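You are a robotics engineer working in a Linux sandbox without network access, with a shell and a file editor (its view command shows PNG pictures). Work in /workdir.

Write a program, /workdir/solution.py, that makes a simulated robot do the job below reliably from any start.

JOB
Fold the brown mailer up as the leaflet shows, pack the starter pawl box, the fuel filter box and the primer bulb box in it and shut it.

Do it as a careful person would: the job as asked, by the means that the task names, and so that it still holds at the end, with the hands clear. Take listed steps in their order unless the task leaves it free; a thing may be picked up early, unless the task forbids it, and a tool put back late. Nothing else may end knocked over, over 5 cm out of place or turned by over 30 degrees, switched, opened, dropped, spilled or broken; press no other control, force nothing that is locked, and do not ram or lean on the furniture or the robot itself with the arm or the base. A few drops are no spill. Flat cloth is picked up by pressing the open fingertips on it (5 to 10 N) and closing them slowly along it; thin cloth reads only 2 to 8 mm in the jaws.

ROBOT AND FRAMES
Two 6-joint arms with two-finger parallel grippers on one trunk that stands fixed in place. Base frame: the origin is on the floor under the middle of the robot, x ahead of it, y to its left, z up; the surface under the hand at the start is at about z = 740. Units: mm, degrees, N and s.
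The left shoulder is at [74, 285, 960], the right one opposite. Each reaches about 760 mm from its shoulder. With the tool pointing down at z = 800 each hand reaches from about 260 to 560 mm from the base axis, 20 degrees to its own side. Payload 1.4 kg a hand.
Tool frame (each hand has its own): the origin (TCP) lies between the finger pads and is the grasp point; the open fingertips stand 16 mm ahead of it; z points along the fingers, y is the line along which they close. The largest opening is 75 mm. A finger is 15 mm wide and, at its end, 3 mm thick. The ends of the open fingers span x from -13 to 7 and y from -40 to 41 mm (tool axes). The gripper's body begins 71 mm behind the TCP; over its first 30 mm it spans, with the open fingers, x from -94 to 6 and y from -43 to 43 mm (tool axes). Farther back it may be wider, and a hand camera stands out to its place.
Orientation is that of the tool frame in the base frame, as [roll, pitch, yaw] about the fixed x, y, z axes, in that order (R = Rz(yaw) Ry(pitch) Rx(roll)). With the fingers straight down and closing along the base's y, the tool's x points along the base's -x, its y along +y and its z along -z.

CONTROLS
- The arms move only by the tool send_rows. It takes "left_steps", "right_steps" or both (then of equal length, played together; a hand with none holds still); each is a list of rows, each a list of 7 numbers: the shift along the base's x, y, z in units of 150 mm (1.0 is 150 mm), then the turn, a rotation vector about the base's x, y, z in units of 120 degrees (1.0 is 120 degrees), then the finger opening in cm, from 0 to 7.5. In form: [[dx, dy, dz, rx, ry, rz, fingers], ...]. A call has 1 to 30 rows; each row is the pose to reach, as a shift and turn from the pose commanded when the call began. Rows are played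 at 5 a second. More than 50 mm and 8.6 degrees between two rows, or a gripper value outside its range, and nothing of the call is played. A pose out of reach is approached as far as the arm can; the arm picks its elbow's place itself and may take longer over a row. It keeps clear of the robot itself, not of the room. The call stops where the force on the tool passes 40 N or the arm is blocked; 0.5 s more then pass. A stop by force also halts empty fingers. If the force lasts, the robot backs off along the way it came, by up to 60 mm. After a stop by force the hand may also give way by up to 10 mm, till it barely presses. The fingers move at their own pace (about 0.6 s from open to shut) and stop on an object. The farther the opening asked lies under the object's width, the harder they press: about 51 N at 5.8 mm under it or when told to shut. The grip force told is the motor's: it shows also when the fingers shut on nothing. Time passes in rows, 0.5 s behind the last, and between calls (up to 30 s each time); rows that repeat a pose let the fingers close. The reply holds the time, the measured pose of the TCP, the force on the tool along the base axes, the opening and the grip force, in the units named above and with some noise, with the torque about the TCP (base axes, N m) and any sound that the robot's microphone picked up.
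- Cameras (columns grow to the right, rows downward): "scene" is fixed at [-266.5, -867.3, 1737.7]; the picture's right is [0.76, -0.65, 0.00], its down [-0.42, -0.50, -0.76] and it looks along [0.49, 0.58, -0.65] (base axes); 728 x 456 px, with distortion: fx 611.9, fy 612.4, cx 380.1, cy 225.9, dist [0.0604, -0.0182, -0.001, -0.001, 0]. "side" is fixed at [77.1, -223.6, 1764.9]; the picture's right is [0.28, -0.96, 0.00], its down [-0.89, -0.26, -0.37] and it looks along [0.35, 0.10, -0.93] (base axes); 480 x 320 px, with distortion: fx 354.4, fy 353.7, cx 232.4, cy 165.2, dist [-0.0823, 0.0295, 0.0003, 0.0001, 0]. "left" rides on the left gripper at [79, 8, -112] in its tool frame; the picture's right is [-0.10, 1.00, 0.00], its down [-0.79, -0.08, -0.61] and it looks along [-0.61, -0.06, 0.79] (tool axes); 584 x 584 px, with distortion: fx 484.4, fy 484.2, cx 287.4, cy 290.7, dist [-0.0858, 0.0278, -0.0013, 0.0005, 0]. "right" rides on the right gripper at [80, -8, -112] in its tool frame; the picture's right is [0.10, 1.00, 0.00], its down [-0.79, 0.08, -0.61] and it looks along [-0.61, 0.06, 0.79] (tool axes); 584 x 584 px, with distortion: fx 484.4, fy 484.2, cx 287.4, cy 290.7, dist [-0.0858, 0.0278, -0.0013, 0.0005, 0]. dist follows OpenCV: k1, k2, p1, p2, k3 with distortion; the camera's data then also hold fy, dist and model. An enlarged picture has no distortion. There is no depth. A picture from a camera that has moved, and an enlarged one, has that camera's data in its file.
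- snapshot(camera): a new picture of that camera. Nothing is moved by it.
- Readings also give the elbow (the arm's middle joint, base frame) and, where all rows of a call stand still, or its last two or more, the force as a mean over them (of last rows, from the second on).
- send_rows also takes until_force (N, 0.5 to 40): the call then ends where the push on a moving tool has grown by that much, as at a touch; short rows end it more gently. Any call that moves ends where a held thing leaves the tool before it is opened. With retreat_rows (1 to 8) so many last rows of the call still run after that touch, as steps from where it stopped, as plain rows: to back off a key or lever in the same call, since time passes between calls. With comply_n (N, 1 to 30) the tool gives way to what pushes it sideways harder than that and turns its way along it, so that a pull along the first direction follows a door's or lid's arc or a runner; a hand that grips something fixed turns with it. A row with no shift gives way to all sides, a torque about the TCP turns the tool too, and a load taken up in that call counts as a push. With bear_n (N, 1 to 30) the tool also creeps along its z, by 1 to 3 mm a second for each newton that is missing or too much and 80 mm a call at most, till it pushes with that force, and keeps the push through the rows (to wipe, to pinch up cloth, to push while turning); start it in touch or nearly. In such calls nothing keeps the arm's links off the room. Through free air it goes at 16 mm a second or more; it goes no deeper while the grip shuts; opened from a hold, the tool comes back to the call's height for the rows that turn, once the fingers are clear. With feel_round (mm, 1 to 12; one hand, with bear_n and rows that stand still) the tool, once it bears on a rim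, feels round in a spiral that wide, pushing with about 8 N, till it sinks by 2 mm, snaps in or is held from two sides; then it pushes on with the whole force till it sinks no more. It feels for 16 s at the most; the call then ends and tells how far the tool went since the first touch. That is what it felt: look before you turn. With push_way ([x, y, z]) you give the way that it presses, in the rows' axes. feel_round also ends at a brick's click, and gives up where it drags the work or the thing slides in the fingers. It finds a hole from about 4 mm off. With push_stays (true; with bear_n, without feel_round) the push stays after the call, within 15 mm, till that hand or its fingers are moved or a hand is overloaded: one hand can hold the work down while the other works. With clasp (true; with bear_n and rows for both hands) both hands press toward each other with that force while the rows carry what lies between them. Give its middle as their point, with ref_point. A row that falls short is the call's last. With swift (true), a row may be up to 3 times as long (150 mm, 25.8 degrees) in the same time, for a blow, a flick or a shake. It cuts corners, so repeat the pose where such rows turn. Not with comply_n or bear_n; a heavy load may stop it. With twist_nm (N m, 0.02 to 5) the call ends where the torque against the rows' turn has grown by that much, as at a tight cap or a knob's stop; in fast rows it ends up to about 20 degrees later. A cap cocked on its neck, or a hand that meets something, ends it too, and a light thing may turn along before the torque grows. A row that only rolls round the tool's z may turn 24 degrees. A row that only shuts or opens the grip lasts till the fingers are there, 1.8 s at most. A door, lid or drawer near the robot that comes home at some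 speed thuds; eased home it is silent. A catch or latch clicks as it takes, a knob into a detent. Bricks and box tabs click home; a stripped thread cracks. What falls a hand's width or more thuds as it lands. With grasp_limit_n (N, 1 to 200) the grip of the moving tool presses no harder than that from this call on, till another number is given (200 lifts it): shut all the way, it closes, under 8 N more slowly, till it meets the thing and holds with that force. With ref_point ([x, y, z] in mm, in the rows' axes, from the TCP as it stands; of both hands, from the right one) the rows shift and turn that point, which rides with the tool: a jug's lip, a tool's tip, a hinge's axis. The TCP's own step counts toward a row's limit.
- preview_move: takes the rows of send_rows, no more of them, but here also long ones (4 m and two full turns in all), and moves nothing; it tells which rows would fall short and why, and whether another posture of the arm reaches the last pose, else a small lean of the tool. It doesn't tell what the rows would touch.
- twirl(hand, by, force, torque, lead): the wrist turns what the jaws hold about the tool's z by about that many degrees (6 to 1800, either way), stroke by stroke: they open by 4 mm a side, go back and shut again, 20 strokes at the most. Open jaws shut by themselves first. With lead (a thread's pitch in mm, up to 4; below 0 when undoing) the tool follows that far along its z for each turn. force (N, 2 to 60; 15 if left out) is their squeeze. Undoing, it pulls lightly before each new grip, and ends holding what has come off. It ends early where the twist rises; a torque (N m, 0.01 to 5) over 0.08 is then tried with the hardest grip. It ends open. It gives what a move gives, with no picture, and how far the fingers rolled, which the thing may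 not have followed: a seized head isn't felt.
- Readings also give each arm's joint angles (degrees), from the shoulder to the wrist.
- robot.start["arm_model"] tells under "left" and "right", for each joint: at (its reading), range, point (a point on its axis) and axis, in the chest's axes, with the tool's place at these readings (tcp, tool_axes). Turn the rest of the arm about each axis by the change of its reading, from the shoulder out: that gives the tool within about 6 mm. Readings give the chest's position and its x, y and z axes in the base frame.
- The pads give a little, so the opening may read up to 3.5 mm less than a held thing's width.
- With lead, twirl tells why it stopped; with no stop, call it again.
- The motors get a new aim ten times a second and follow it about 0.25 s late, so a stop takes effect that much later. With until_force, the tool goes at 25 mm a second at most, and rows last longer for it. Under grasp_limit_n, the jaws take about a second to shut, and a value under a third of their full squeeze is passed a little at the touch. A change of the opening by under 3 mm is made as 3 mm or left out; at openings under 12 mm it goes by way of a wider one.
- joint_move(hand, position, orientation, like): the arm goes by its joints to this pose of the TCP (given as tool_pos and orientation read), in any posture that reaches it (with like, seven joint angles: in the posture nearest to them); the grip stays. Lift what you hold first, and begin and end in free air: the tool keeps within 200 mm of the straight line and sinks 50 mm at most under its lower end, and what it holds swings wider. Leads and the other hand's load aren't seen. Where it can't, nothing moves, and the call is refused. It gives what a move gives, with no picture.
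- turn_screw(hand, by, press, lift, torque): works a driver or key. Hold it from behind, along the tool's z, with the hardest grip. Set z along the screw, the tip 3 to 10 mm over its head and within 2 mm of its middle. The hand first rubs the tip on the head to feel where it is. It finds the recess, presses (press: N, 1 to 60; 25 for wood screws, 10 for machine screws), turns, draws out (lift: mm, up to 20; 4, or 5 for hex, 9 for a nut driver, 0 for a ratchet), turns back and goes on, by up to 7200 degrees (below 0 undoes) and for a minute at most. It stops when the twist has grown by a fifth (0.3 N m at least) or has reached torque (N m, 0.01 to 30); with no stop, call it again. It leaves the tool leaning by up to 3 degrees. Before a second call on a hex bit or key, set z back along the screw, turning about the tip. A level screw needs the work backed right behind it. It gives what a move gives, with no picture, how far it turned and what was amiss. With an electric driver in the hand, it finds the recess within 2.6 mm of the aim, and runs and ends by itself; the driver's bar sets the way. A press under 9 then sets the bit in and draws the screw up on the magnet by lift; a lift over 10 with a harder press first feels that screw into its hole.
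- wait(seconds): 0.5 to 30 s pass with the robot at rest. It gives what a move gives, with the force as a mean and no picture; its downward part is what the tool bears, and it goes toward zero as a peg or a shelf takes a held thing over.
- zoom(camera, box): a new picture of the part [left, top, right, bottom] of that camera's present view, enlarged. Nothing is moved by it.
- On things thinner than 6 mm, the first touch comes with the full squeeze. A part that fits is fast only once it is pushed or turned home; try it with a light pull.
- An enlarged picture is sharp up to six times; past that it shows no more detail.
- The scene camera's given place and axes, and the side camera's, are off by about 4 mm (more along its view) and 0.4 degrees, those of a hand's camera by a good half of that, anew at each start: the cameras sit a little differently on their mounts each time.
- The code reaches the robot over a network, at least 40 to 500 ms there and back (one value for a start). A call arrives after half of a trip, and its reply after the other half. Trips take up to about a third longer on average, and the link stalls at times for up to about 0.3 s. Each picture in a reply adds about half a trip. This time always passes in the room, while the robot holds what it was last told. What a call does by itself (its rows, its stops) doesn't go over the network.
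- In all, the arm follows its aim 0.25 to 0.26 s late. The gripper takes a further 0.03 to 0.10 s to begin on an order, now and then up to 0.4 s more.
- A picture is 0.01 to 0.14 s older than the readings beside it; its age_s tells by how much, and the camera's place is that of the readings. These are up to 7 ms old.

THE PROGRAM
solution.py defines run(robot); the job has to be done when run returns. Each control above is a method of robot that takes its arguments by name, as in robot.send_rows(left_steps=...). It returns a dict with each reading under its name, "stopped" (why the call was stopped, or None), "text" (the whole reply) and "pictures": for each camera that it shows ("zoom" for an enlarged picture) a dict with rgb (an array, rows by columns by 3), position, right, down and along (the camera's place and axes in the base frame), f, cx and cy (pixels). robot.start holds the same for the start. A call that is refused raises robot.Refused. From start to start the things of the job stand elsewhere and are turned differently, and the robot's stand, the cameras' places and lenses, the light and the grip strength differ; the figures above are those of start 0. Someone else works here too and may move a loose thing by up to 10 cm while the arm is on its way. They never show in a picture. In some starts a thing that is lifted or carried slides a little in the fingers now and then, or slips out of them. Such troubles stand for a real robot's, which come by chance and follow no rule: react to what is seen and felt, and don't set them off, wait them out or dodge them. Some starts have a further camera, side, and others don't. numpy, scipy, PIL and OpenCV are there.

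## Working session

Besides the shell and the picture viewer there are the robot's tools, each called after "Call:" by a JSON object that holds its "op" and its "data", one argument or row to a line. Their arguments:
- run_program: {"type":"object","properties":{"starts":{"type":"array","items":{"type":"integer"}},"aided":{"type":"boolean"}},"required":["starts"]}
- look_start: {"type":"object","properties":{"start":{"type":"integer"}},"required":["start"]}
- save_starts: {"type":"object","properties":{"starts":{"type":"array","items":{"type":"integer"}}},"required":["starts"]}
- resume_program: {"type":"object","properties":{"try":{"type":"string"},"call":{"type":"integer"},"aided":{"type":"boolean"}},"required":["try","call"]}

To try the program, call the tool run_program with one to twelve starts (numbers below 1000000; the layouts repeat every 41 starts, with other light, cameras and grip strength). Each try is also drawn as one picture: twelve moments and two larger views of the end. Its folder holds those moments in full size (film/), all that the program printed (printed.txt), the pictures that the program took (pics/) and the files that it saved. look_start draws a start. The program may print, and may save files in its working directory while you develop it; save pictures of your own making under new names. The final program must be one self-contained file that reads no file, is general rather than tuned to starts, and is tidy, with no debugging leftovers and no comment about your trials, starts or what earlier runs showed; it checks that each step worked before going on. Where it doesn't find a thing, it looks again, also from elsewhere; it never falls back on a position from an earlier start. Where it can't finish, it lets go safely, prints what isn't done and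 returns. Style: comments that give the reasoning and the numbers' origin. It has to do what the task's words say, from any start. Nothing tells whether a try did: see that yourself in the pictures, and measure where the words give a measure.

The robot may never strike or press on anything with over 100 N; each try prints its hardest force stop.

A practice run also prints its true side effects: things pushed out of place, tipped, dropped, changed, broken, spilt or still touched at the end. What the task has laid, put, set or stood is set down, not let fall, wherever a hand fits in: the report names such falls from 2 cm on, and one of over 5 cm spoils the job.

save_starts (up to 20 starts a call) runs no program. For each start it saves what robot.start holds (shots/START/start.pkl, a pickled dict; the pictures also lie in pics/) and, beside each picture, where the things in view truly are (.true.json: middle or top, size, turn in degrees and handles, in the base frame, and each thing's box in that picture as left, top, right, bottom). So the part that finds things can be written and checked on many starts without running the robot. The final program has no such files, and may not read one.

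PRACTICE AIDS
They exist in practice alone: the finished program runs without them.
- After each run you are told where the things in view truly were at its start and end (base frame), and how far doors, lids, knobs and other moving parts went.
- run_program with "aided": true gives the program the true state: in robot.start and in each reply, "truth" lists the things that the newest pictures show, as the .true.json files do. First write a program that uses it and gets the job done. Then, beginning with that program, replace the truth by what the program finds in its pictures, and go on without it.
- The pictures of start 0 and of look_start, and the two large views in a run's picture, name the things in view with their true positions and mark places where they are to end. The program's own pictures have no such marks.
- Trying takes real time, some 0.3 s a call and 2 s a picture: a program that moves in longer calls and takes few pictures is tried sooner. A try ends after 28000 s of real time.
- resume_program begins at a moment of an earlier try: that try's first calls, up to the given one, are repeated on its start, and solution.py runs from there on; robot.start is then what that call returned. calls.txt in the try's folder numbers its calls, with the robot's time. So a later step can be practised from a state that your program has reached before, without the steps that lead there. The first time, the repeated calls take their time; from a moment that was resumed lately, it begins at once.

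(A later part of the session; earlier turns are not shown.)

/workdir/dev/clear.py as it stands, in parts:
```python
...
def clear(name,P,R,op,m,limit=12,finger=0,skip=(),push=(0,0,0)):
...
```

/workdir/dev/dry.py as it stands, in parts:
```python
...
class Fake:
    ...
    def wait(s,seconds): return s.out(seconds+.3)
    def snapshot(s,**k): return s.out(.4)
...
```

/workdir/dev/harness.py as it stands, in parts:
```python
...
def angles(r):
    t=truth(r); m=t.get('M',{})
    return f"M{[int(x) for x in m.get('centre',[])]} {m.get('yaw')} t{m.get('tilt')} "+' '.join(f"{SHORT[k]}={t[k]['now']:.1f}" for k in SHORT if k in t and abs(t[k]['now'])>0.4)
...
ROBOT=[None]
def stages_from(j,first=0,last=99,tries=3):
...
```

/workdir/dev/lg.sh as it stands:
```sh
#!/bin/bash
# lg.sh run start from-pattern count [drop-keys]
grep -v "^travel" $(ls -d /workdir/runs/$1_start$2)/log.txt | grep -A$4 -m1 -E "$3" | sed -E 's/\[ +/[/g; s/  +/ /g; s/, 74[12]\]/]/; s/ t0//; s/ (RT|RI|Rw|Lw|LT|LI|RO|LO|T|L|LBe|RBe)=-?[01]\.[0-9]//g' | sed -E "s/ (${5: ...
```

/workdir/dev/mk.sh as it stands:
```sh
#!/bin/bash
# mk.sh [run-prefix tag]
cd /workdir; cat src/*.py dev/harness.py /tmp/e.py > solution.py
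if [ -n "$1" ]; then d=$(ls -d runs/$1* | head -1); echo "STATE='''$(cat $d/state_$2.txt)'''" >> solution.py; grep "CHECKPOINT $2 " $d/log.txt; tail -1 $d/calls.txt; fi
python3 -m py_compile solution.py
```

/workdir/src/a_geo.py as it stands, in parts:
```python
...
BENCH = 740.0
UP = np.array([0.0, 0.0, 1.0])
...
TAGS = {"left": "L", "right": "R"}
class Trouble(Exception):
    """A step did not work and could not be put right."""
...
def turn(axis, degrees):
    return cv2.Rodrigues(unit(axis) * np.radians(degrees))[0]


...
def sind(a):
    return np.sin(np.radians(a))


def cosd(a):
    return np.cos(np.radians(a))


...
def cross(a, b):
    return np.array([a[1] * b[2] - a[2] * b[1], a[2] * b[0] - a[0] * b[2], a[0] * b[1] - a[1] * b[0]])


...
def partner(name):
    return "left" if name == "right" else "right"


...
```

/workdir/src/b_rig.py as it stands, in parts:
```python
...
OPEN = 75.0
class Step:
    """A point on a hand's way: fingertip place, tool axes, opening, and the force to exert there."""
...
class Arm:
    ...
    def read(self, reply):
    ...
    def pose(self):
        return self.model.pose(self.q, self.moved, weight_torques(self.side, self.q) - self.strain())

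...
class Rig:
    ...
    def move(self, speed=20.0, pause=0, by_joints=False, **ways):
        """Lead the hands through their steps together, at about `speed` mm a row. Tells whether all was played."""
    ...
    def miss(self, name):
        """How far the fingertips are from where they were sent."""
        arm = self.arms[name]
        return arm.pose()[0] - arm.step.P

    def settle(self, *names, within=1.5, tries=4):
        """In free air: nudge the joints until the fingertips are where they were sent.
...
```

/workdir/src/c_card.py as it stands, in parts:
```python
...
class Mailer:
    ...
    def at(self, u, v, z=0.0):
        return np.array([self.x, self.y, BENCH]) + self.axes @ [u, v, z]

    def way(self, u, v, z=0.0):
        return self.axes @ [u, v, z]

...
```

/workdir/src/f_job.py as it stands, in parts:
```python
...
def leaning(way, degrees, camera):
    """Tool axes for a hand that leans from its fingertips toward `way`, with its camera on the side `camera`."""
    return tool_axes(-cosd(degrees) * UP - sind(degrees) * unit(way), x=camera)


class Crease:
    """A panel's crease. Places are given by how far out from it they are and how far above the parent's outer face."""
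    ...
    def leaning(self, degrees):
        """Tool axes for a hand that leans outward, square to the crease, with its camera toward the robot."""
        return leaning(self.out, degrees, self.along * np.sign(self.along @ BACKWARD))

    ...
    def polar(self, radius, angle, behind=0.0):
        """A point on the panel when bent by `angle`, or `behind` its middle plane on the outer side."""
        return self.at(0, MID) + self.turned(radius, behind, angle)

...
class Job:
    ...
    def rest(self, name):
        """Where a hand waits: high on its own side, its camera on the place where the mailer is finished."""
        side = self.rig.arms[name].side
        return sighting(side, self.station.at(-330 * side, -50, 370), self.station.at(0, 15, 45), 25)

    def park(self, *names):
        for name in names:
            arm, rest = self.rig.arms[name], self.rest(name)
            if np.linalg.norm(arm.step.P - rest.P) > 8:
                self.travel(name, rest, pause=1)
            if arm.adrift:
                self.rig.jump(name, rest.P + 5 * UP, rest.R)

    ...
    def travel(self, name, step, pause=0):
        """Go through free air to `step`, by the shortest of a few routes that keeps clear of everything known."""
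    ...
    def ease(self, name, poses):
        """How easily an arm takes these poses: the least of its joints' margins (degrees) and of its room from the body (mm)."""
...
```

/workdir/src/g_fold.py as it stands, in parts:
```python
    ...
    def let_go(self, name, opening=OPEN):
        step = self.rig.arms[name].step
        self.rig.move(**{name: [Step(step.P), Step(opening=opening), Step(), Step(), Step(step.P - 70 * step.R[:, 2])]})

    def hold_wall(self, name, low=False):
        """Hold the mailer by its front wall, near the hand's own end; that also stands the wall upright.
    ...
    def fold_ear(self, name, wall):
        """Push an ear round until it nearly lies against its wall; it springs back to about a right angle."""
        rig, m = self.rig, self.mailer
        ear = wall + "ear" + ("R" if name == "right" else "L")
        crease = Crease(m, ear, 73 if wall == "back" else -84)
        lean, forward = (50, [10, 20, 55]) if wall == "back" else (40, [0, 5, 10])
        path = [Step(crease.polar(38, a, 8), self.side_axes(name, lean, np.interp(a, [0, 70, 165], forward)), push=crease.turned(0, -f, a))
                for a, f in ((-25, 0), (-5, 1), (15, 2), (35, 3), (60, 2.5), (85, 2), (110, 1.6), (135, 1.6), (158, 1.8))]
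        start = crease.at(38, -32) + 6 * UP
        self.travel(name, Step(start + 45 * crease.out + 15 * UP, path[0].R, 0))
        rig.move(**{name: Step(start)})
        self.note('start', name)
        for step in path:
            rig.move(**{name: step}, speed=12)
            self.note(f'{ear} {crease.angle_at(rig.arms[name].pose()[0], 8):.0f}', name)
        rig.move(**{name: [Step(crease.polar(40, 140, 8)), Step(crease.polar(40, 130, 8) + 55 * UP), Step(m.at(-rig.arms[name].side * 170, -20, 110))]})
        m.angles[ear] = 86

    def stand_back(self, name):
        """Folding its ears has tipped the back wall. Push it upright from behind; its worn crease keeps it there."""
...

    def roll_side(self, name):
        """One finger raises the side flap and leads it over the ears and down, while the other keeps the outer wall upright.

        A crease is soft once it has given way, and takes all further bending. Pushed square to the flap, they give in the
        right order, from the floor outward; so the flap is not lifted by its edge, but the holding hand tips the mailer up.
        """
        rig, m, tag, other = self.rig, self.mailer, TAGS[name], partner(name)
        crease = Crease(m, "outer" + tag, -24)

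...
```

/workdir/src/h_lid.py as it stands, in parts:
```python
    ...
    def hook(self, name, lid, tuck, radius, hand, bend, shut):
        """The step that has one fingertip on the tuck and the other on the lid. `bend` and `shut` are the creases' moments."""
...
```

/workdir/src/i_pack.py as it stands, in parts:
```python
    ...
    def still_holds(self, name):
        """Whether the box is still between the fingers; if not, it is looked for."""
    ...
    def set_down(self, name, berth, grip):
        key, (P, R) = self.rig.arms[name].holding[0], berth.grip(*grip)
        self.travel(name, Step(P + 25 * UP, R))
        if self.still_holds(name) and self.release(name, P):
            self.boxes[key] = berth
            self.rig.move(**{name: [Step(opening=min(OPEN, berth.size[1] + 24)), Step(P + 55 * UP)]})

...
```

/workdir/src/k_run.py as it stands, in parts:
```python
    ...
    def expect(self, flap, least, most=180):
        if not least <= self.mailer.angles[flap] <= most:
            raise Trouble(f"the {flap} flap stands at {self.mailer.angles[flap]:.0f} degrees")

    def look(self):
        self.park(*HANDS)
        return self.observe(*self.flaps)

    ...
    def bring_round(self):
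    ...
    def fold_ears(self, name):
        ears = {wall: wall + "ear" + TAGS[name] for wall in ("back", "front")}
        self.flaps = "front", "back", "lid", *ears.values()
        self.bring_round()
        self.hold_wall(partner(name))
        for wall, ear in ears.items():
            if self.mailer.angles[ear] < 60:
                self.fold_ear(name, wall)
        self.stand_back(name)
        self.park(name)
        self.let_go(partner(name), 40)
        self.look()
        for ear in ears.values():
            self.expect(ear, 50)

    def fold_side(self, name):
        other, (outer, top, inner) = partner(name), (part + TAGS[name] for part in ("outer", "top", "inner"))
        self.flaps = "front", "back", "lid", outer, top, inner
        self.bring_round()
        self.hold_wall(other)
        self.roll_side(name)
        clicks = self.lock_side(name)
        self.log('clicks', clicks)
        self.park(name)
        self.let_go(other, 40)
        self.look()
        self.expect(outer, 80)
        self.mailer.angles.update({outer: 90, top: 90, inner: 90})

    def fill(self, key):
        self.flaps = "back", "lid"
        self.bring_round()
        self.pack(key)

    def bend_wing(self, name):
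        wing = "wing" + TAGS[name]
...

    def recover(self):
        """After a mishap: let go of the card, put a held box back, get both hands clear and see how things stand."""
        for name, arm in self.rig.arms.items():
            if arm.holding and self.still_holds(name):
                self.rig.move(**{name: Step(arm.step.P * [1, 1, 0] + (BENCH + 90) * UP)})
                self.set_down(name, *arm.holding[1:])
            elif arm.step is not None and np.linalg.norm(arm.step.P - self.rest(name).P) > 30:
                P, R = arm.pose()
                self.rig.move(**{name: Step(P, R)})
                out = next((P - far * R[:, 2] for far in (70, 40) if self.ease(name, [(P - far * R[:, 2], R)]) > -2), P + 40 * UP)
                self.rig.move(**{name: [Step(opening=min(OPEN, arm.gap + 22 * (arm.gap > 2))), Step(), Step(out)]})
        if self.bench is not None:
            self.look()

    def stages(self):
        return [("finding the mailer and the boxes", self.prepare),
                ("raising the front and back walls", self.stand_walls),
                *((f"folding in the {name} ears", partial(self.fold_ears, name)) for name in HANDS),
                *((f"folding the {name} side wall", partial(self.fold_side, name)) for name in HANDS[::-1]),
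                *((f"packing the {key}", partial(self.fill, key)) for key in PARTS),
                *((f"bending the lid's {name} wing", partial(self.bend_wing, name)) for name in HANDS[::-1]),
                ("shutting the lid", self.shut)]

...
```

Call:
{"op": "resume_program", "data": {
  "try": "085_start41",
  "call": 315,
  "aided": true
}}

```text
start 41: the program ran to its end; ended at 1027 s after 254 calls; force stops 0; side effects: none; picture: runs/086_start41/film.png
truly, at the start (base frame, mm): brown mailer middle [355.0, -188.0, 741.0], turned -112.0 degrees; starter pawl box middle [293.0, 105.0, 751.0], turned -110.0 degrees; brown mailer inside top [359.0, -190.0, 743.0], turned -112.0 degrees; fuel filter box middle [525.0, 61.0, 752.0], turned 7.0 degrees; primer bulb box middle [555.0, -469.0, 750.0], turned -143.0 degrees; brown mailer right outer wall middle [308.0, -309.0, 741.0], turned to -0.0 degrees (shut 90.0, open 0.0); brown mailer right front ear middle [231.0, -268.0, 741.0], turned to -0.0 degrees (shut 90.0, open 0.0); brown mailer right wall top middle [295.0, -342.0, 741.0], turned to 0.0 degrees (shut 90.0, open 0.0); brown mailer left front ear middle [319.0, -45.0, 741.0], turned to -0.0 degrees (shut 90.0, open 0.0); brown mailer right inner wall middle [282.0, -374.0, 741.0], turned to 0.0 degrees (shut 90.0, open 0.0); brown mailer front wall middle [274.0, -156.0, 741.0], turned to 0.0 degrees (shut 90.0, open 0.0); brown mailer right back ear middle [392.0, -332.0, 741.0], turned to 0.0 degrees (shut 90.0, open 0.0); brown mailer back wall middle [437.0, -221.0, 741.0], turned to -0.0 degrees (shut 90.0, open 0.0); brown mailer left wall top middle [416.0, -35.0, 741.0], turned to 0.0 degrees (shut 90.0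, open 0.0); brown mailer left outer wall middle [403.0, -68.0, 741.0], turned to -0.0 degrees (shut 90.0, open 0.0); brown mailer left inner wall middle [429.0, -3.0, 741.0], turned to 0.0 degrees (shut 90.0, open 0.0)
truly, at the end (base frame, mm): brown mailer middle [378.0, 0.0, 741.0], turned -89.0 degrees; starter pawl box middle [385.0, 58.0, 754.0], turned 0.0 degrees; brown mailer inside top [382.0, 0.0, 743.0], turned -89.0 degrees; fuel filter box middle [385.0, 11.0, 755.0], turned 1.0 degrees; primer bulb box middle [383.0, -52.0, 753.0], turned -179.0 degrees; brown mailer right wall top middle [380.0, -95.0, 804.0], turned to 92.6 degrees (shut 90.0, open 0.0); brown mailer left wall top middle [377.0, 95.0, 804.0], turned to 92.9 degrees (shut 90.0, open 0.0); brown mailer right lid wing middle [381.0, -87.0, 779.0], turned to 89.0 degrees (shut 90.0, open 0.0); brown mailer right outer wall middle [380.0, -98.0, 773.0], turned to 89.6 degrees (shut 90.0, open 0.0); brown mailer left lid wing middle [378.0, 87.0, 779.0], turned to 89.6 degrees (shut 90.0, open 0.0); brown mailer right front ear middle [348.0, -95.0, 772.0], turned to 89.5 degrees (shut 90.0, open 0.0); brown mailer left outer wall middle [377.0, 99.0, 773.0], turned to 89.6 degrees (shut 90.0, open 0.0); brown mailer right inner wall middle [380.0, -91.0, 773.0], turned to 86.7 degrees (shut 90.0, open 0.0); brown mailer left front ear middle [345.0, 95.0, 772.0], turned to 89.5 degrees (shut 90.0, open 0.0); brown mailer left inner wall middle [377.0, 92.0, 773.0], turned to 86.5 degrees (shut 90.0, open 0.0); brown mailer left back ear middle [408.0, 96.0, 771.0], turned to 89.5 degrees (shut 90.0, open 0.0)
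truly, parts that move: brown mailer right outer wall turns from 90 (shut) to 0 (open) degrees: -0 at the start, -0 to 90.6 on the way, 89.6 at the end; brown mailer right front ear turns from 90 (shut) to 0 (open) degrees: -0 at the start, -30 to 165 on the way, 89.5 at the end; brown mailer right wall top turns from 90 (shut) to 0 (open) degrees: 0 at the start, 0 to 93.9 on the way, 92.6 at the end; brown mailer left front ear turns from 90 (shut) to 0 (open) degrees: -0 at the start, -30.3 to 170.3 on the way, 89.5 at the end; brown mailer right inner wall turns from 90 (shut) to 0 (open) degrees: 0 at the start, 0 to 113.7 on the way, 86.7 at the end; brown mailer front wall turns from 90 (shut) to 0 (open) degrees: 0 at the start, 0 to 149.1 on the way, 89.3 at the end; brown mailer right back ear turns from 90 (shut) to 0 (open) degrees: 0 at the start, -27.8 to 154.9 on the way, 89.5 at the end; brown mailer back wall turns from 90 (shut) to 0 (open) degrees: -0 at the start, -0 to 147.6 on the way, 90.9 at the end
```

```bash
cd /workdir; cat > dev/l2.sh <<'EOF'
#!/bin/bash
# l2.sh run start from count [dropkeys] [width] : compact log
dev/lg.sh "$1" "$2" "$3" "$4" "${5:-zz}" 400 | sed -E 's/ M\[[^]]*\] -?[0-9.]+//; s/miss \[[^]]*\] //g; s/(=-?[0-9]+)\.[0-9]/\1/g; s/ cpu [0-9.]+//' | cut -c1-${6:-150}
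EOF
chmod +x dev/l2.sh; dev/l2.sh 086 41 "^STAGE 4" 52 "LFe|LBe|L|Lw|Rw|T|RFe|RBe"
```

```text
STAGE 4 folding the right side wall clock 591.3
pinched 2.1 l [-65.7 -56.8 32.4] F[0.1 0.1 -0.6] o2 F=89 B=87
holding l [-64.5 -54.6 34.5] F[0.2 -0. -16.7] o2 F=89 B=87
tipped r [248.1 -25.3 8.4] F[-0.3 0.2 -0.4] o0 l [-67.2 -57. 61.7] F[-0. 0. 1.1] o2 t14 F=76 B=82
under r [212.1 -19.8 4.8] F[-2.6 0.5 -1.2] o0 t12 F=79 B=82 RO=2
down r [212. -19.5 4.7] F[-2.5 0.5 -1.1] o0 l [-76.3 -58.9 34.7] F[0.9 0.2 -17.7] o2 F=90 B=82 RO=3 RT=3 RI=3
in 104 r [208.9 -19.8 20.7] F[-2.9 0.2 -0.5] o0 F=90 B=82 RO=8 RT=6 RI=5
in 96 r [201.5 -21. 41.2] F[-1.3 -0.3 0.6] o12 F=90 B=82 RO=16 RT=10 RI=10
in 80 r [192.2 -21.2 56.5] F[-0.4 -1.2 0.4] o40 F=90 B=82 RO=29 RT=12 RI=10
in 52 r [171.8 -22.7 64.3] F[-1.8 0.5 -1.4] o65 F=90 B=81 RO=49 RT=9 RI=7
in 5 r [125.5 -24.4 73.7] F[-0.9 0.2 -0.8] o74 F=90 RO=80 RT=6 RI=5
in -16 r [104.2 -26.6 78.4] F[-2.2 0.5 -1.7] o74 F=90 RO=90 RT=8 RI=7
roll 130 r [94.6 -27. 73.3] F[-3.1 0.8 -2.8] o74 F=90 RO=90 RT=18 RI=12
roll 150 r [82.7 -27.2 66.6] F[-2.4 0.2 -3.5] o58 F=90 RO=90 RT=46 RI=12
roll 180 r [77.4 -25.9 49.8] F[0.6 -0.5 -1.9] o58 F=90 RO=90 RT=59 RI=46
roll 205 r [79.6 -25.3 40.2] F[1.6 -0.3 -0.8] o49 F=90 RO=88 RT=75 RI=60
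roll 230 r [84.2 -23.6 34.5] F[1.9 -0.7 0.3] o37 F=90 RO=88 RT=74 RI=82
roll 255 r [83.6 -23.2 31. ] F[2.6 -0.3 1.3] o22 F=90 RO=89 RT=73 RI=95
low r [78.4 -21.8 16.5] F[0.6 0.2 0.2] o32 F=90 B=81 RO=88 RT=69 RI=92
hard G50.6 o8.8 r [84.5 -21.7 16.5] F[0.4 0.6 -1.8] o9 F=90 B=81 RO=90 RT=69 RI=111
pinched G12.9 o9.1 r [85. -22.1 16.5] F[0.4 0.5 -1.5] o9 F=90 B=82 RO=90 RT=68 RI=111
slid r [85.5 -22.3 7.4] F[0.9 -0.1 -18.5] o9 F=90 B=82 RO=90 RT=69 RI=110
released r [87.7 -23. 7.4] F[-0. 0. -0.2] o24 F=90 B=82 RO=89 RT=67 RI=109
above r [84.7 -10.7 80. ] F[0. 0. 0.] o3 F=90 RO=51 RT=40 RI=67
pressed r [73.1 -6.7 73.4] F[0.3 1.2 -20. ] o0 F=90 RO=57 RT=40 RI=76
clicks 0
OBS 37 [398.8 9.3 -89.5] moved [-3.8 10.7 0.8] err [9.8 0.3 0.5] fit 0.030 front 90/nan back 84/nan lid -2/-1 outerR 51/51 topR 61/40 innerR 56/66
While folding the right side wall: the outerR flap stands at 51 degrees.
OBS 39 [398.7 9.4 -89.5] moved [-0.1 0.1 -0. ] err [9.7 0.4 0.5] fit 0.030 front 90/nan back 84/nan lid -2/-1 outerR 51/51 topR 52/40 innerR 62/66
pinched 2.1 l [-65.3 -56.8 31.5] F[0.1 0.1 -0.7] o2 F=89 B=82 RI=66
holding l [-63.9 -54.7 33. ] F[0.1 -0.1 -16.4] o2 F=90 B=82 RI=66
in 95 r [207.6 -24. 51.3] F[-0.1 0.1 -0.1] o45 F=90 B=82 RO=50 RT=39 RI=66
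in 52 r [168.3 -24.5 63.7] F[0.1 0. 0. ] o65 F=90 RO=50 RT=39 RI=66
in 5 r [124.5 -27.2 73. ] F[-0.3 0.2 -0.1] o75 F=90 RO=50 RT=39 RI=66
in -16 r [102.5 -28.7 77.1] F[-0.5 0.6 0.1] o75 F=90 RO=60 RT=39 RI=66
roll 130 r [94.1 -28.7 68.2] F[-0.7 0.1 -0.6] o75 F=90 RO=64 RT=39 RI=66
roll 150 r [86.1 -30.4 58.3] F[-1.2 0.1 -1. ] o63 F=90 RO=75 RT=39 RI=66
roll 180 r [81. -30.4 45.6] F[-0.6 0.5 -2.8] o57 F=90 RO=79 RT=39 RI=75
roll 205 r [75.2 -29.8 44.2] F[1.5 1. -4.4] o51 F=90 RO=90 RT=18 RI=99
roll 230 r [76.1 -28. 47.5] F[1.7 2.9 -8.4] o48 F=89 RO=90 RT=18 RI=101
roll 255 r [91.3 -27.3 27.8] F[1.1 0.9 -1.3] o39 F=90 RO=88 RT=52 RI=101
low r [84.8 -20. 18.5] F[-0.1 0.3 -0.7] o31 F=90 B=85 RO=90 RT=57 RI=99
hard G50.8 o8.4 r [95.8 -20.5 16.1] F[-0.3 -0.3 0.3] o8 F=90 B=85 RO=90 RT=66 RI=113
pinched G12.7 o8.8 r [95.8 -20.7 16.2] F[-0.2 -0.2 0.2] o9 F=90 B=85 RO=90 RT=66 RI=113
slid r [95.6 -20.6 8.5] F[-0. -0.3 -18.8] o9 F=89 B=85 RO=90 RT=75 RI=104
released r [101.7 -22.2 6.4] F[-0.6 -0.1 -0.1] o24 F=90 B=85 RO=89 RT=73 RI=105
above r [93.4 -8.8 81.1] F[0. 0. -0.] o2 F=90 RO=89 RT=72 RI=106
pressed r [90.9 -5.4 71.5] F[-0.1 1. -19.7] o0 F=89 RO=90 RT=93 RI=86 heard: click, click
clicks 2
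OBS 68 [396.7 9. -89.5] moved [-3.8 -0.4 0. ] err [8.7 1. -0.5] fit 0.034 front 91/nan back 88/nan lid -2/-0 outerR 89/90 topR 90/93 innerR 90/86
CHECKPOINT s4 clock 716.8 calls 68
STAGE 5 folding the left side wall clock 716.8
pinched 2.1 r [63.9 -56. 34.1] F[0.1 0.1 0. ] o2 F=90 B=87 RO=89 RT=92 RI=86
```

```bash
cd /workdir; dev/l2.sh 086 41 "^STAGE 5" 400 "LFe|LBe|Lw|Rw|RFe|RBe|RO|RT|RI" | grep -vE "^(in [0-9-]|turn|push|lead)" | head -90
```

```text
STAGE 5 folding the left side wall clock 716.8
pinched 2.1 r [63.9 -56. 34.1] F[0.1 0.1 0. ] o2 F=90 B=87
holding r [63.1 -54.7 35.7] F[-0.1 0.1 -13.4] o2 F=90 B=87
tipped l [-247.6 -24.5 7.8] F[0.2 0.5 -0.3] o0 r [68.3 -58.6 58.1] F[0. 0.1 2.3] o2 t1 F=90 B=88
under l [-209.8 -21.8 6.9] F[2.6 1.5 -1.7] o0 t3 F=90 B=88 LO=2
down l [-210.5 -21. 6.3] F[2.5 1.2 -1.3] o0 r [76.2 -59.8 36.3] F[-0.8 0.3 -17.7] o2 F=90 B=88 LO=3 LT=3 LI=3
roll 130 l [-95. -26.8 72.4] F[3.6 1. -2.8] o74 F=90 LO=90 LT=16 LI=12
roll 150 l [-83.3 -27.5 66.4] F[3.5 1. -4.1] o58 F=90 LO=90 LT=43 LI=12
roll 180 l [-80. -27.2 49. ] F[1.3 0.6 -4.4] o58 F=90 LO=90 LT=92 LI=10
roll 205 l [-78.7 -24.8 43.3] F[-1.3 0.1 -2.6] o49 F=90 LO=88 LT=98 LI=31
roll 230 l [-83.3 -23.2 36. ] F[-2. -0.5 -0.2] o37 F=90 LO=89 LT=98 LI=59
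roll 255 l [-77.9 -22.4 34.5] F[-3.4 0.2 0.5] o22 F=90 LO=89 LT=97 LI=64
low l [-76.2 -19.9 19.1] F[-0.6 0.5 -0.1] o32 F=90 LO=89 LT=98 LI=62
hard G51.5 o8.8 l [-84.7 -19.6 20.5] F[-0.3 0.4 -1.3] o9 F=89 LO=89 LT=74 LI=105
pinched G12.7 o9.4 l [-85.5 -19.9 20.3] F[-0.3 0. -0.7] o9 F=89 LO=89 LT=75 LI=105
slid l [-85.1 -19.8 7.4] F[-1. -0.6 -16.8] o9 F=89 LO=89 LT=80 LI=99 heard: click, click
released l [-86.2 -19.6 8.3] F[0. -0.1 0.4] o24 F=89 LO=89 LT=80 LI=98
above l [-83.4 -7.4 81.9] F[0. 0. 0.] o9 F=89 LO=89 LT=80 LI=98
pressed l [-80.5 -3.6 71. ] F[0.2 1.1 -20.1] o0 F=89 LO=90 LT=94 LI=86
clicks 2
OBS 102 [396.9 0.1 -89.7] moved [-1.6 -9. -0.2] err [8.9 1.1 0.3] fit 0.044 front 90/nan back 90/nan lid -2/nan outerL 90/90 topL 90/93 innerL 90/86
CHECKPOINT s5 clock 781.4 calls 102
STAGE 6 packing the starter pawl box clock 781.4
box starter pawl box left (37, -1, 0) [382.8 368.6 751. ] 12 seen [-9.8 0. 0. ] 0.1 [85. 26. 22.]
gripped 25.5 l [-369.8 -18.6 6.6] F[-0. 0.1 -0.1] o26 LO=89 LT=92 LI=86
in l [-51.9 12.2 38. ] F[0.1 0.2 -0.2] o26 F=89 B=89 LO=89 LT=92 LI=86
down l [-55.7 11.5 11.7] F[0.2 0.5 -1.8] o26 F=89 B=89 LO=89 LT=92 LI=86
in_mailer starter pawl box right [-64.4 4.1 15. ]
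CHECKPOINT s6 clock 809.6 calls 118
STAGE 7 packing the fuel filter box clock 809.6
box fuel filter box left (37, -1, 0) [626.9 240.4 752. ] -46 seen [-4.2 0.3 0. ] -0.5 [70. 34. 24.]
gripped 33.2 l [-236.7 231. 6.8] F[0. 0.1 -0.2] o33 LO=89 LT=92 LI=86
in l [-9.3 11.9 36.9] F[0.3 0.5 -0.5] o33 F=89 B=89 LO=89 LT=92 LI=86
down l [-10.5 11.2 10.7] F[0.3 0.7 -2.3] o33 F=89 B=89 LO=89 LT=92 LI=86
in_mailer fuel filter box left [-12.6 7.8 15. ]
CHECKPOINT s7 clock 843.6 calls 138
STAGE 8 packing the primer bulb box clock 843.6
box primer bulb box right (37, -1, 0) [563.9 -469. 750. ] 35.5 seen [1.6 2.1 0. ] 1.4 [60. 40. 20.]
gripped 38.8 r [463.9 168.4 5.3] F[-0. 0. 0.] o39 F=89 B=89 LO=89 LT=92 LI=86
in r [45.1 12.1 39. ] F[0. 0. -0.1] o39 F=89 B=89 LT=92 LI=86
down r [50.2 11.2 12.4] F[-0.1 0.3 -1.5] o39 F=89 B=89 LI=86
in_mailer primer bulb box left [54.6 4.7 15. ]
CHECKPOINT s8 clock 871.3 calls 152
STAGE 9 bending the lid's right wing clock 871.3
pinched 2.1 l [-65.7 -57. 31.5] F[0. -0. -0.] o2 F=89 B=89 LO=89 LT=92 LI=86
holding l [-64.7 -55.3 33. ] F[0.2 0. -15.8] o2 F=89 B=89 LO=89 LT=92 LI=86
pinched r [100.7 56.7 119.4] F[0. 0.1 0. ] o2 F=89 LO=89 LT=92 LI=86
released r [133.7 3.9 125.3] F[0.6 -1.1 1. ] o30 F=90 LO=89 LT=92 LI=86
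crimped r [45.9 52.9 118. ] F[-1.3 0.1 -0.8] o14 F=89 LO=89 LT=92 LI=86
opened r [41.7 26.5 118.2] F[0.1 -0. 0.1] o74 F=89 LO=89 LT=92 LI=86
OBS 180 [396.8 1.1 -88.3] moved [-1.3 1. 1.3] err [8.8 0.1 -0.3] fit 0.051 lid -1/-1 wingR 84/88
CHECKPOINT s9 clock 916.4 calls 180
STAGE 10 bending the lid's left wing clock 916.4
pinched 2.1 r [66. -56.2 31.8] F[-0.1 -0. -0. ] o2 F=90 B=89 LI=86
holding r [65.1 -54.3 34.2] F[-0.1 -0.1 -16. ] o2 F=90 B=89 LI=86
pinched l [-104.3 57.5 123.3] F[0.5 0.2 -0.3] o2 F=90 LO=89 LT=92 LI=86
released l [-133.6 6.1 124.5] F[-1.9 -2.8 2.5] o30 F=90 LO=89 LT=92 LI=86
crimped l [-44.9 54.2 119.4] F[0.8 0.1 -0.5] o12 F=90 LT=92
opened l [-43.8 26.6 119.3] F[0.4 0. -0.2] o74 F=90 LT=92 LI=86
OBS 208 [398.6 1.1 -88.8] moved [-0.4 -0. -0.5] err [9.6 0.1 0.2] fit 0.049 lid -1/-1 wingL 90/90
CHECKPOINT s10 clock 963.0 calls 208
STAGE 11 shutting the lid clock 963.0
pinched 2.4 r [57. -57.1 43.3] F[-0.5 0.1 -1. ] o2 F=90 B=89 LI=86
holding r [56.4 -56.5 44.4] F[-0.6 0.6 -9.2] o2 F=90 B=89 LI=86
pinched l [-28.8 60.8 202.1] F[0.1 0. -0.1] o2 F=90 B=89
released l [-28.8 -0.5 226.2] F[-0. -0. -0.1] o30 F=90 B=89 T=51
hooked l [3.7 30.7 151.2] F[0.3 1. -3.4] o42 F=90 B=89 L=6 T=120
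press 6 l [3.4 -46.4 72.7] F[0.2 0. -2.5] o75 F=89 B=91 L=91 T=88 LT=92 LI=86
press 14 l [4.1 -44.7 73.4] F[0.4 -0. -11.1] o74 F=89 B=91 L=91 T=88 LT=92 LI=86
OBS 254 [387.6 0.9 -89.3] moved [-11.5 -0.3 -0.4] err [9.6 0.9 -0.3] fit 0.051 back 91/nan lid 90/nan tuck 90/nan
CHECKPOINT s11 clock 1026.4 calls 254
DONE 1026.4
```

View /workdir/runs/086_start41/film.png

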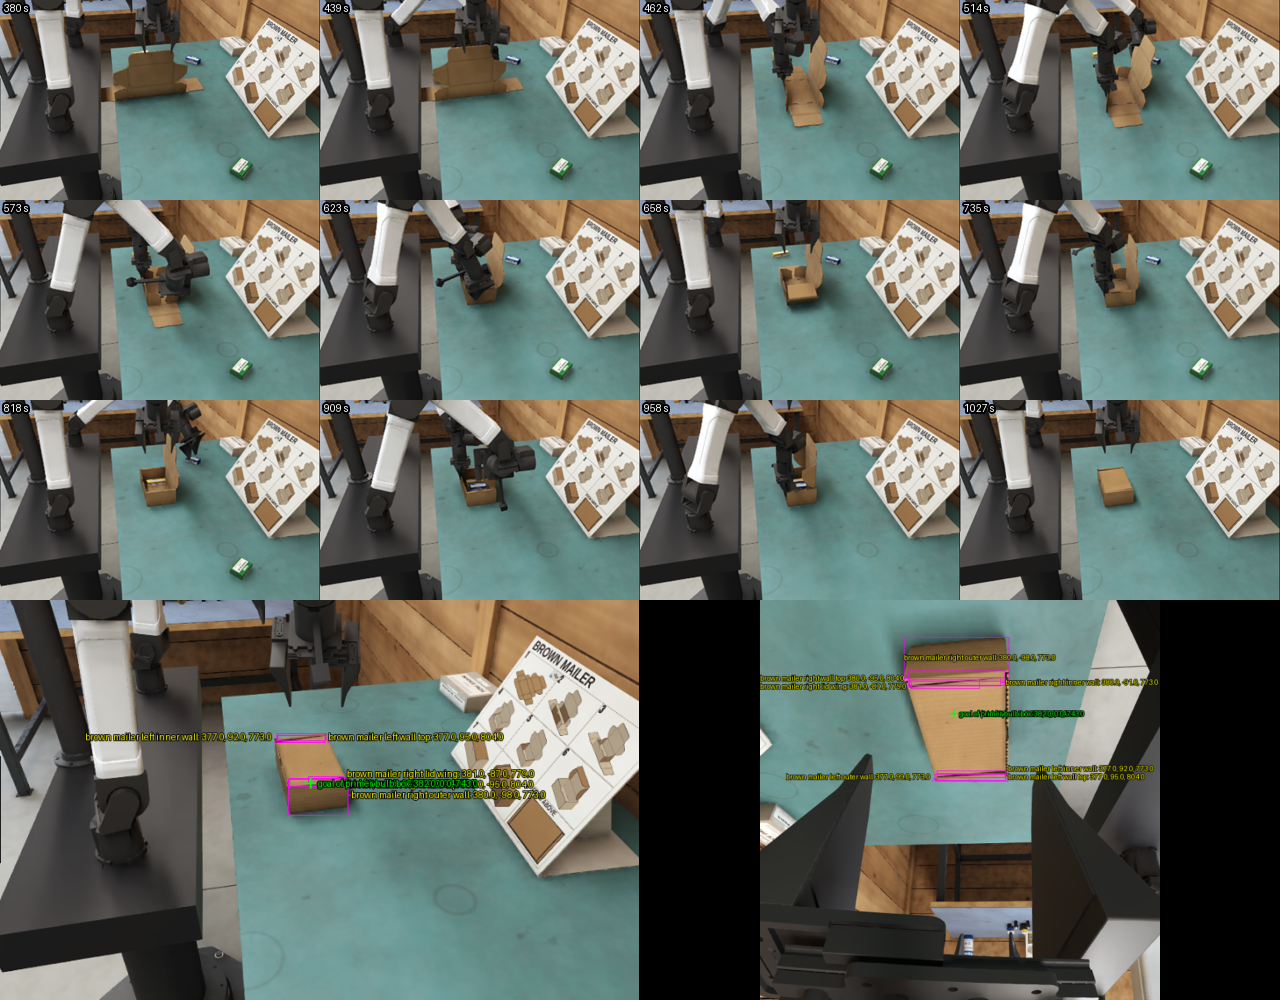

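```bash
cd /workdir; python3 - <<'EOF'
def sub(path, old, new, count=1):
    s=open(path).read(); assert old in s, (path, old[:60]); open(path,'w').write(s.replace(old,new,count))
def cut(path, start, end, new=''):
    s=open(path).read(); a=s.index(start); b=s.index(end,a) if end else len(s); open(path,'w').write(s[:a]+new+s[b:])
g='src/g_fold.py'
cut(g,'    def roll_side(',None,'''    def roll_pose(self, name, out, up, lean, opening, push):
        """The step that has the finger nearer to the mailer at a place by the side crease, 24 mm before its middle."""
        crease = Crease(self.mailer, "outer" + TAGS[name], -24)
        R = crease.leaning(lean) @ turn([0, 1, 0], -22)
        return Step(crease.at(out, up), R, opening, crease.way(*push), -np.sign(R[:, 1] @ crease.out))

    def raise_side(self, name):
        """The holding hand tilts the mailer, so that a finger gets under the side flap and can push it up.

        A crease is soft once it has given way, and takes all further bending. Pushed square to the flap, the creases give
        in the right order, from the floor outward; lifted by its edge, the flap would buckle at the wrong one.
        """
        rig, m, other = self.rig, self.mailer, partner(name)
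        holding, before, out = rig.arms[other].step, rig.miss(other), m.way(-rig.arms[name].side, 0)
        self.travel(name, self.roll_pose(name, 165, 45, 48, 0, (0, 0)))
        tilted = Step(holding.P + 15 * UP, turn(cross(out, UP), 5) @ holding.R)
        rig.move(**{other: [Step(holding.P), tilted], name: self.roll_pose(name, 150, 8, 48, 0, (0, 0))}, speed=10)
        rig.settle(name)
        self.note('tipped', name, other)
        rig.move(**{name: self.roll_pose(name, 107, 8, 48, 0, (0, 0))}, speed=12)
        self.note('under', name, other)
        rig.move(**{other: [Step(holding.P, holding.R, push=1.5 * out), holding], name: self.roll_pose(name, 107, 8, 48, 0, (-2, 1))}, speed=10)
        self.note('down', name, other)
        m.x, m.y = (m.at(0, 0) + rig.miss(other) - before)[:2]
        for out, up, opening in ((104, 22, 0), (96, 46, 12), (80, 70, 40)):
            rig.move(**{name: self.roll_pose(name, out, up, 48, opening, (-1.5, 1.3))})
            self.note(f'in {out}', name)

    def roll_side(self, name):
        """One finger leads the inner wall over the ears and down, while the other keeps the outer wall upright.

        The way in from the side also suits a flap that has sprung back to a hook.
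        """
        rig = self.rig
        if self.mailer.angles["outer" + TAGS[name]] < 34:
            self.raise_side(name)
        else:
            self.travel(name, self.roll_pose(name, 135, 62, 48, 30, (0, 0)))
            rig.move(**{name: self.roll_pose(name, 95, 68, 48, 45, (0, 0))})
        for out, up, opening, force in ((52, 86, 65, 1), (5, 99, OPEN, 1.5), (-16, 104, OPEN, 2.5)):
            rig.move(**{name: self.roll_pose(name, out, up, 48, opening, (-force, 0))})
            self.note(f'in {out}', name)
        for angle, lean, inward in ((130, 48, 0), (150, 42, 1), (180, 30, 2), (205, 15, 2), (230, 3, 2), (255, 0, 1)):
            strip = min(180, angle)  # the strip is 7 mm wide, and the finger goes 40 mm beyond it
            out, up = 7 * cosd(strip) + 40 * cosd(angle) + 2 * sind(angle), 64.5 + 7 * sind(strip) + 40 * sind(angle) - 2 * cosd(angle)
            opening = min(OPEN, (3 - out) / cosd(lean)) if angle > 140 else OPEN
            rig.move(**{name: self.roll_pose(name, out, up, lean, opening, (-3 * sind(angle) - inward, 3 * cosd(angle)))}, speed=12)
            self.note(f'roll {angle}', name)

    def lock_side(self, name):
        """Pinch the double wall, so that its tabs come over their slots, and drive them in.

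        The tabs drag on the floor, so the first pinch is low down and hard. Then the squeeze is eased until the pads can
        slide, and as they slide down they draw the inner wall with them. A press on the top seats the tabs fully.
        """
        rig, arm, crease = self.rig, self.rig.arms[name], Crease(self.mailer, "outer" + TAGS[name], -24)
        rig.move(**{name: Step(crease.at(-13, 17), opening=32)}, speed=10)
        self.note('low', name)
        for squeeze in (11, 16, 16):
            rig.move(**{name: Step(crease.at(-4, 19), opening=0)}, grasp_limit_n=200, pause=3)
            self.note(f'hard G{rig.reply[name + "_grip_force"]} o{arm.gap}', name)
            if not 6 < arm.gap < 14:
                raise Trouble("the side wall is not between the fingers")
            rig.wait(6)
            rig.move(**{name: Step(opening=0)}, grasp_limit_n=squeeze, pause=3)
            rig.move(**{name: Step(crease.at(-4, 11), push=-(9 + squeeze) * UP)}, speed=12, pause=1)
            self.note(f'slid G{rig.reply[name + "_grip_force"]}', name)
            P = arm.pose()[0]
            rig.move(**{name: [Step(P), Step(opening=15), Step(), Step(P + 10 * UP)]})
            if self.clicked():
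                break
        top = P + (BENCH + 66 - P[2]) * UP + 12 * crease.along - 2 * crease.out
        rig.move(**{name: [Step(opening=24), Step(P + (BENCH + 82 - P[2]) * UP), Step(top + 16 * UP, opening=0), Step()]})
        self.note('above', name)
        rig.move(**{name: [Step(top), Step(top, push=-17 * UP)]}, speed=10, pause=1)
        self.note('pressed', name)
        rig.move(**{name: [Step(top), Step(top + 40 * UP)]})
        self.mailer.angles.update({flap + TAGS[name]: 90 for flap in ("outer", "top", "inner", "frontear", "backear")})

    def clicked(self):
        return any("click" in line for line in self.rig.heard)
''')
k='src/k_run.py'
sub(k,"        self.stand_back(name)\n","")
cut(k,'    def fold_side(','    def fill(','''    def fold_side(self, name):
        other, (outer, top, inner) = partner(name), (part + TAGS[name] for part in ("outer", "top", "inner"))
        self.flaps = "front", "back", "lid", outer, top, inner
        self.bring_round()
        self.hold_wall(other)
        if self.mailer.angles[outer] < 80:
            self.rig.heard.clear()
        if self.mailer.angles["outer" + TAGS[other]] < 80:
            self.stand_back(name)
        self.roll_side(name)
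        self.lock_side(name)
        self.park(name)
        self.let_go(other, 40)
        self.look()
        self.expect(outer, 80)
        if not self.clicked():
            raise Trouble("the tabs have not clicked")
        self.mailer.angles.update({outer: 90, top: 90, inner: 90})

''')
sub(g,'''        rig.move(**{name: [Step(crease.polar(40, 140, 8))''','''        rig.wait(3)
        rig.move(**{name: [Step(crease.polar(40, 140, 8))''')
cut(k,'    def recover(self):','    def stages(','''    def withdraw(self, name):
        """Let go of the card and draw the hand back along its fingers, or upward where it cannot go that way."""
        arm = self.rig.arms[name]
        P, R = arm.pose()
        ways = [P - far * R[:, 2] + rise * UP for rise in (0, 40) for far in (70, 40)] + [P + 50 * UP]
        out = max(ways, key=lambda way: min(self.ease(name, [(way, R)]), 3))
        self.rig.move(**{name: [Step(P, R), Step(opening=min(OPEN, arm.gap + 22 * (arm.gap > .8))), Step(), Step(), Step(out)]})

    def recover(self):
        """After a mishap: put a held box back, get both hands clear, the higher one first, and see how things stand."""
        if self.bench is None:
            return
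        for name, arm in sorted(self.rig.arms.items(), key=lambda item: -item[1].pose()[0][2]):
            if arm.holding and self.still_holds(name):
                self.rig.move(**{name: Step(arm.step.P * [1, 1, 0] + (BENCH + 90) * UP)})
                self.set_down(name, *arm.holding[1:])
            elif np.linalg.norm(arm.step.P - self.rest(name).P) > 30:
                self.withdraw(name)
        self.look()

''')
EOF
cat > /tmp/e.py <<'EOF'
def experiment(robot,j,g,m):
    ROBOT[0]=robot; robot.snapshot(camera='side')
    stages_from(j,4,5,1)
EOF
sed -i 's/s.r\[n+._opening.\]=max(2,r\[6\]\*10)/s.r[n+"_opening"]=max(9 if k.get("grasp_limit_n")==200 else 2,r[6]*10); s.r["text"]="heard: click"/' dev/dry.py
dev/mk.sh 085_start41 s3; python3 dev/dry.py 085_start41 | cut -c1-150 | grep -v "^travel . *0.0" | tail -30
cat > /tmp/e.py <<'EOF'
def experiment(robot,j,g,m):
    ROBOT[0]=robot
    stages_from(j,0,11,3)
EOF
dev/mk.sh; cp -r src bak/src_1440
```

```text
CHECKPOINT s3 clock 590.7 calls 113
425 781.2 s snapshot
STAGE 4 folding the right side wall clock 590.7
travel left 0.0 1 [159.8  33. ]
travel right 0.0 2 [149.   17.3]
travel right 0.0 1 [38.  34.1]
travel right 0.0 1 [ 41.4 150.8]
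travel left -2.0 1 [ 34.7 156.7]
CHECKPOINT s4 clock 666.8000000000003 calls 42
STAGE 5 folding the left side wall clock 666.8000000000003
travel left -0.4 1 [156.7  42. ]
travel left 0.0 1 [ 48.2 164.1]
travel right 0.0 1 [164.1  25.6]
travel left 0.0 1 [154.4  11.1]
travel left 0.0 1 [ 42.  153.6]
travel right -0.5 1 [ 34.1 156.4]
CHECKPOINT s5 clock 754.7000000000006 calls 93
DONE 754.7000000000006

calls 93 time 164
```

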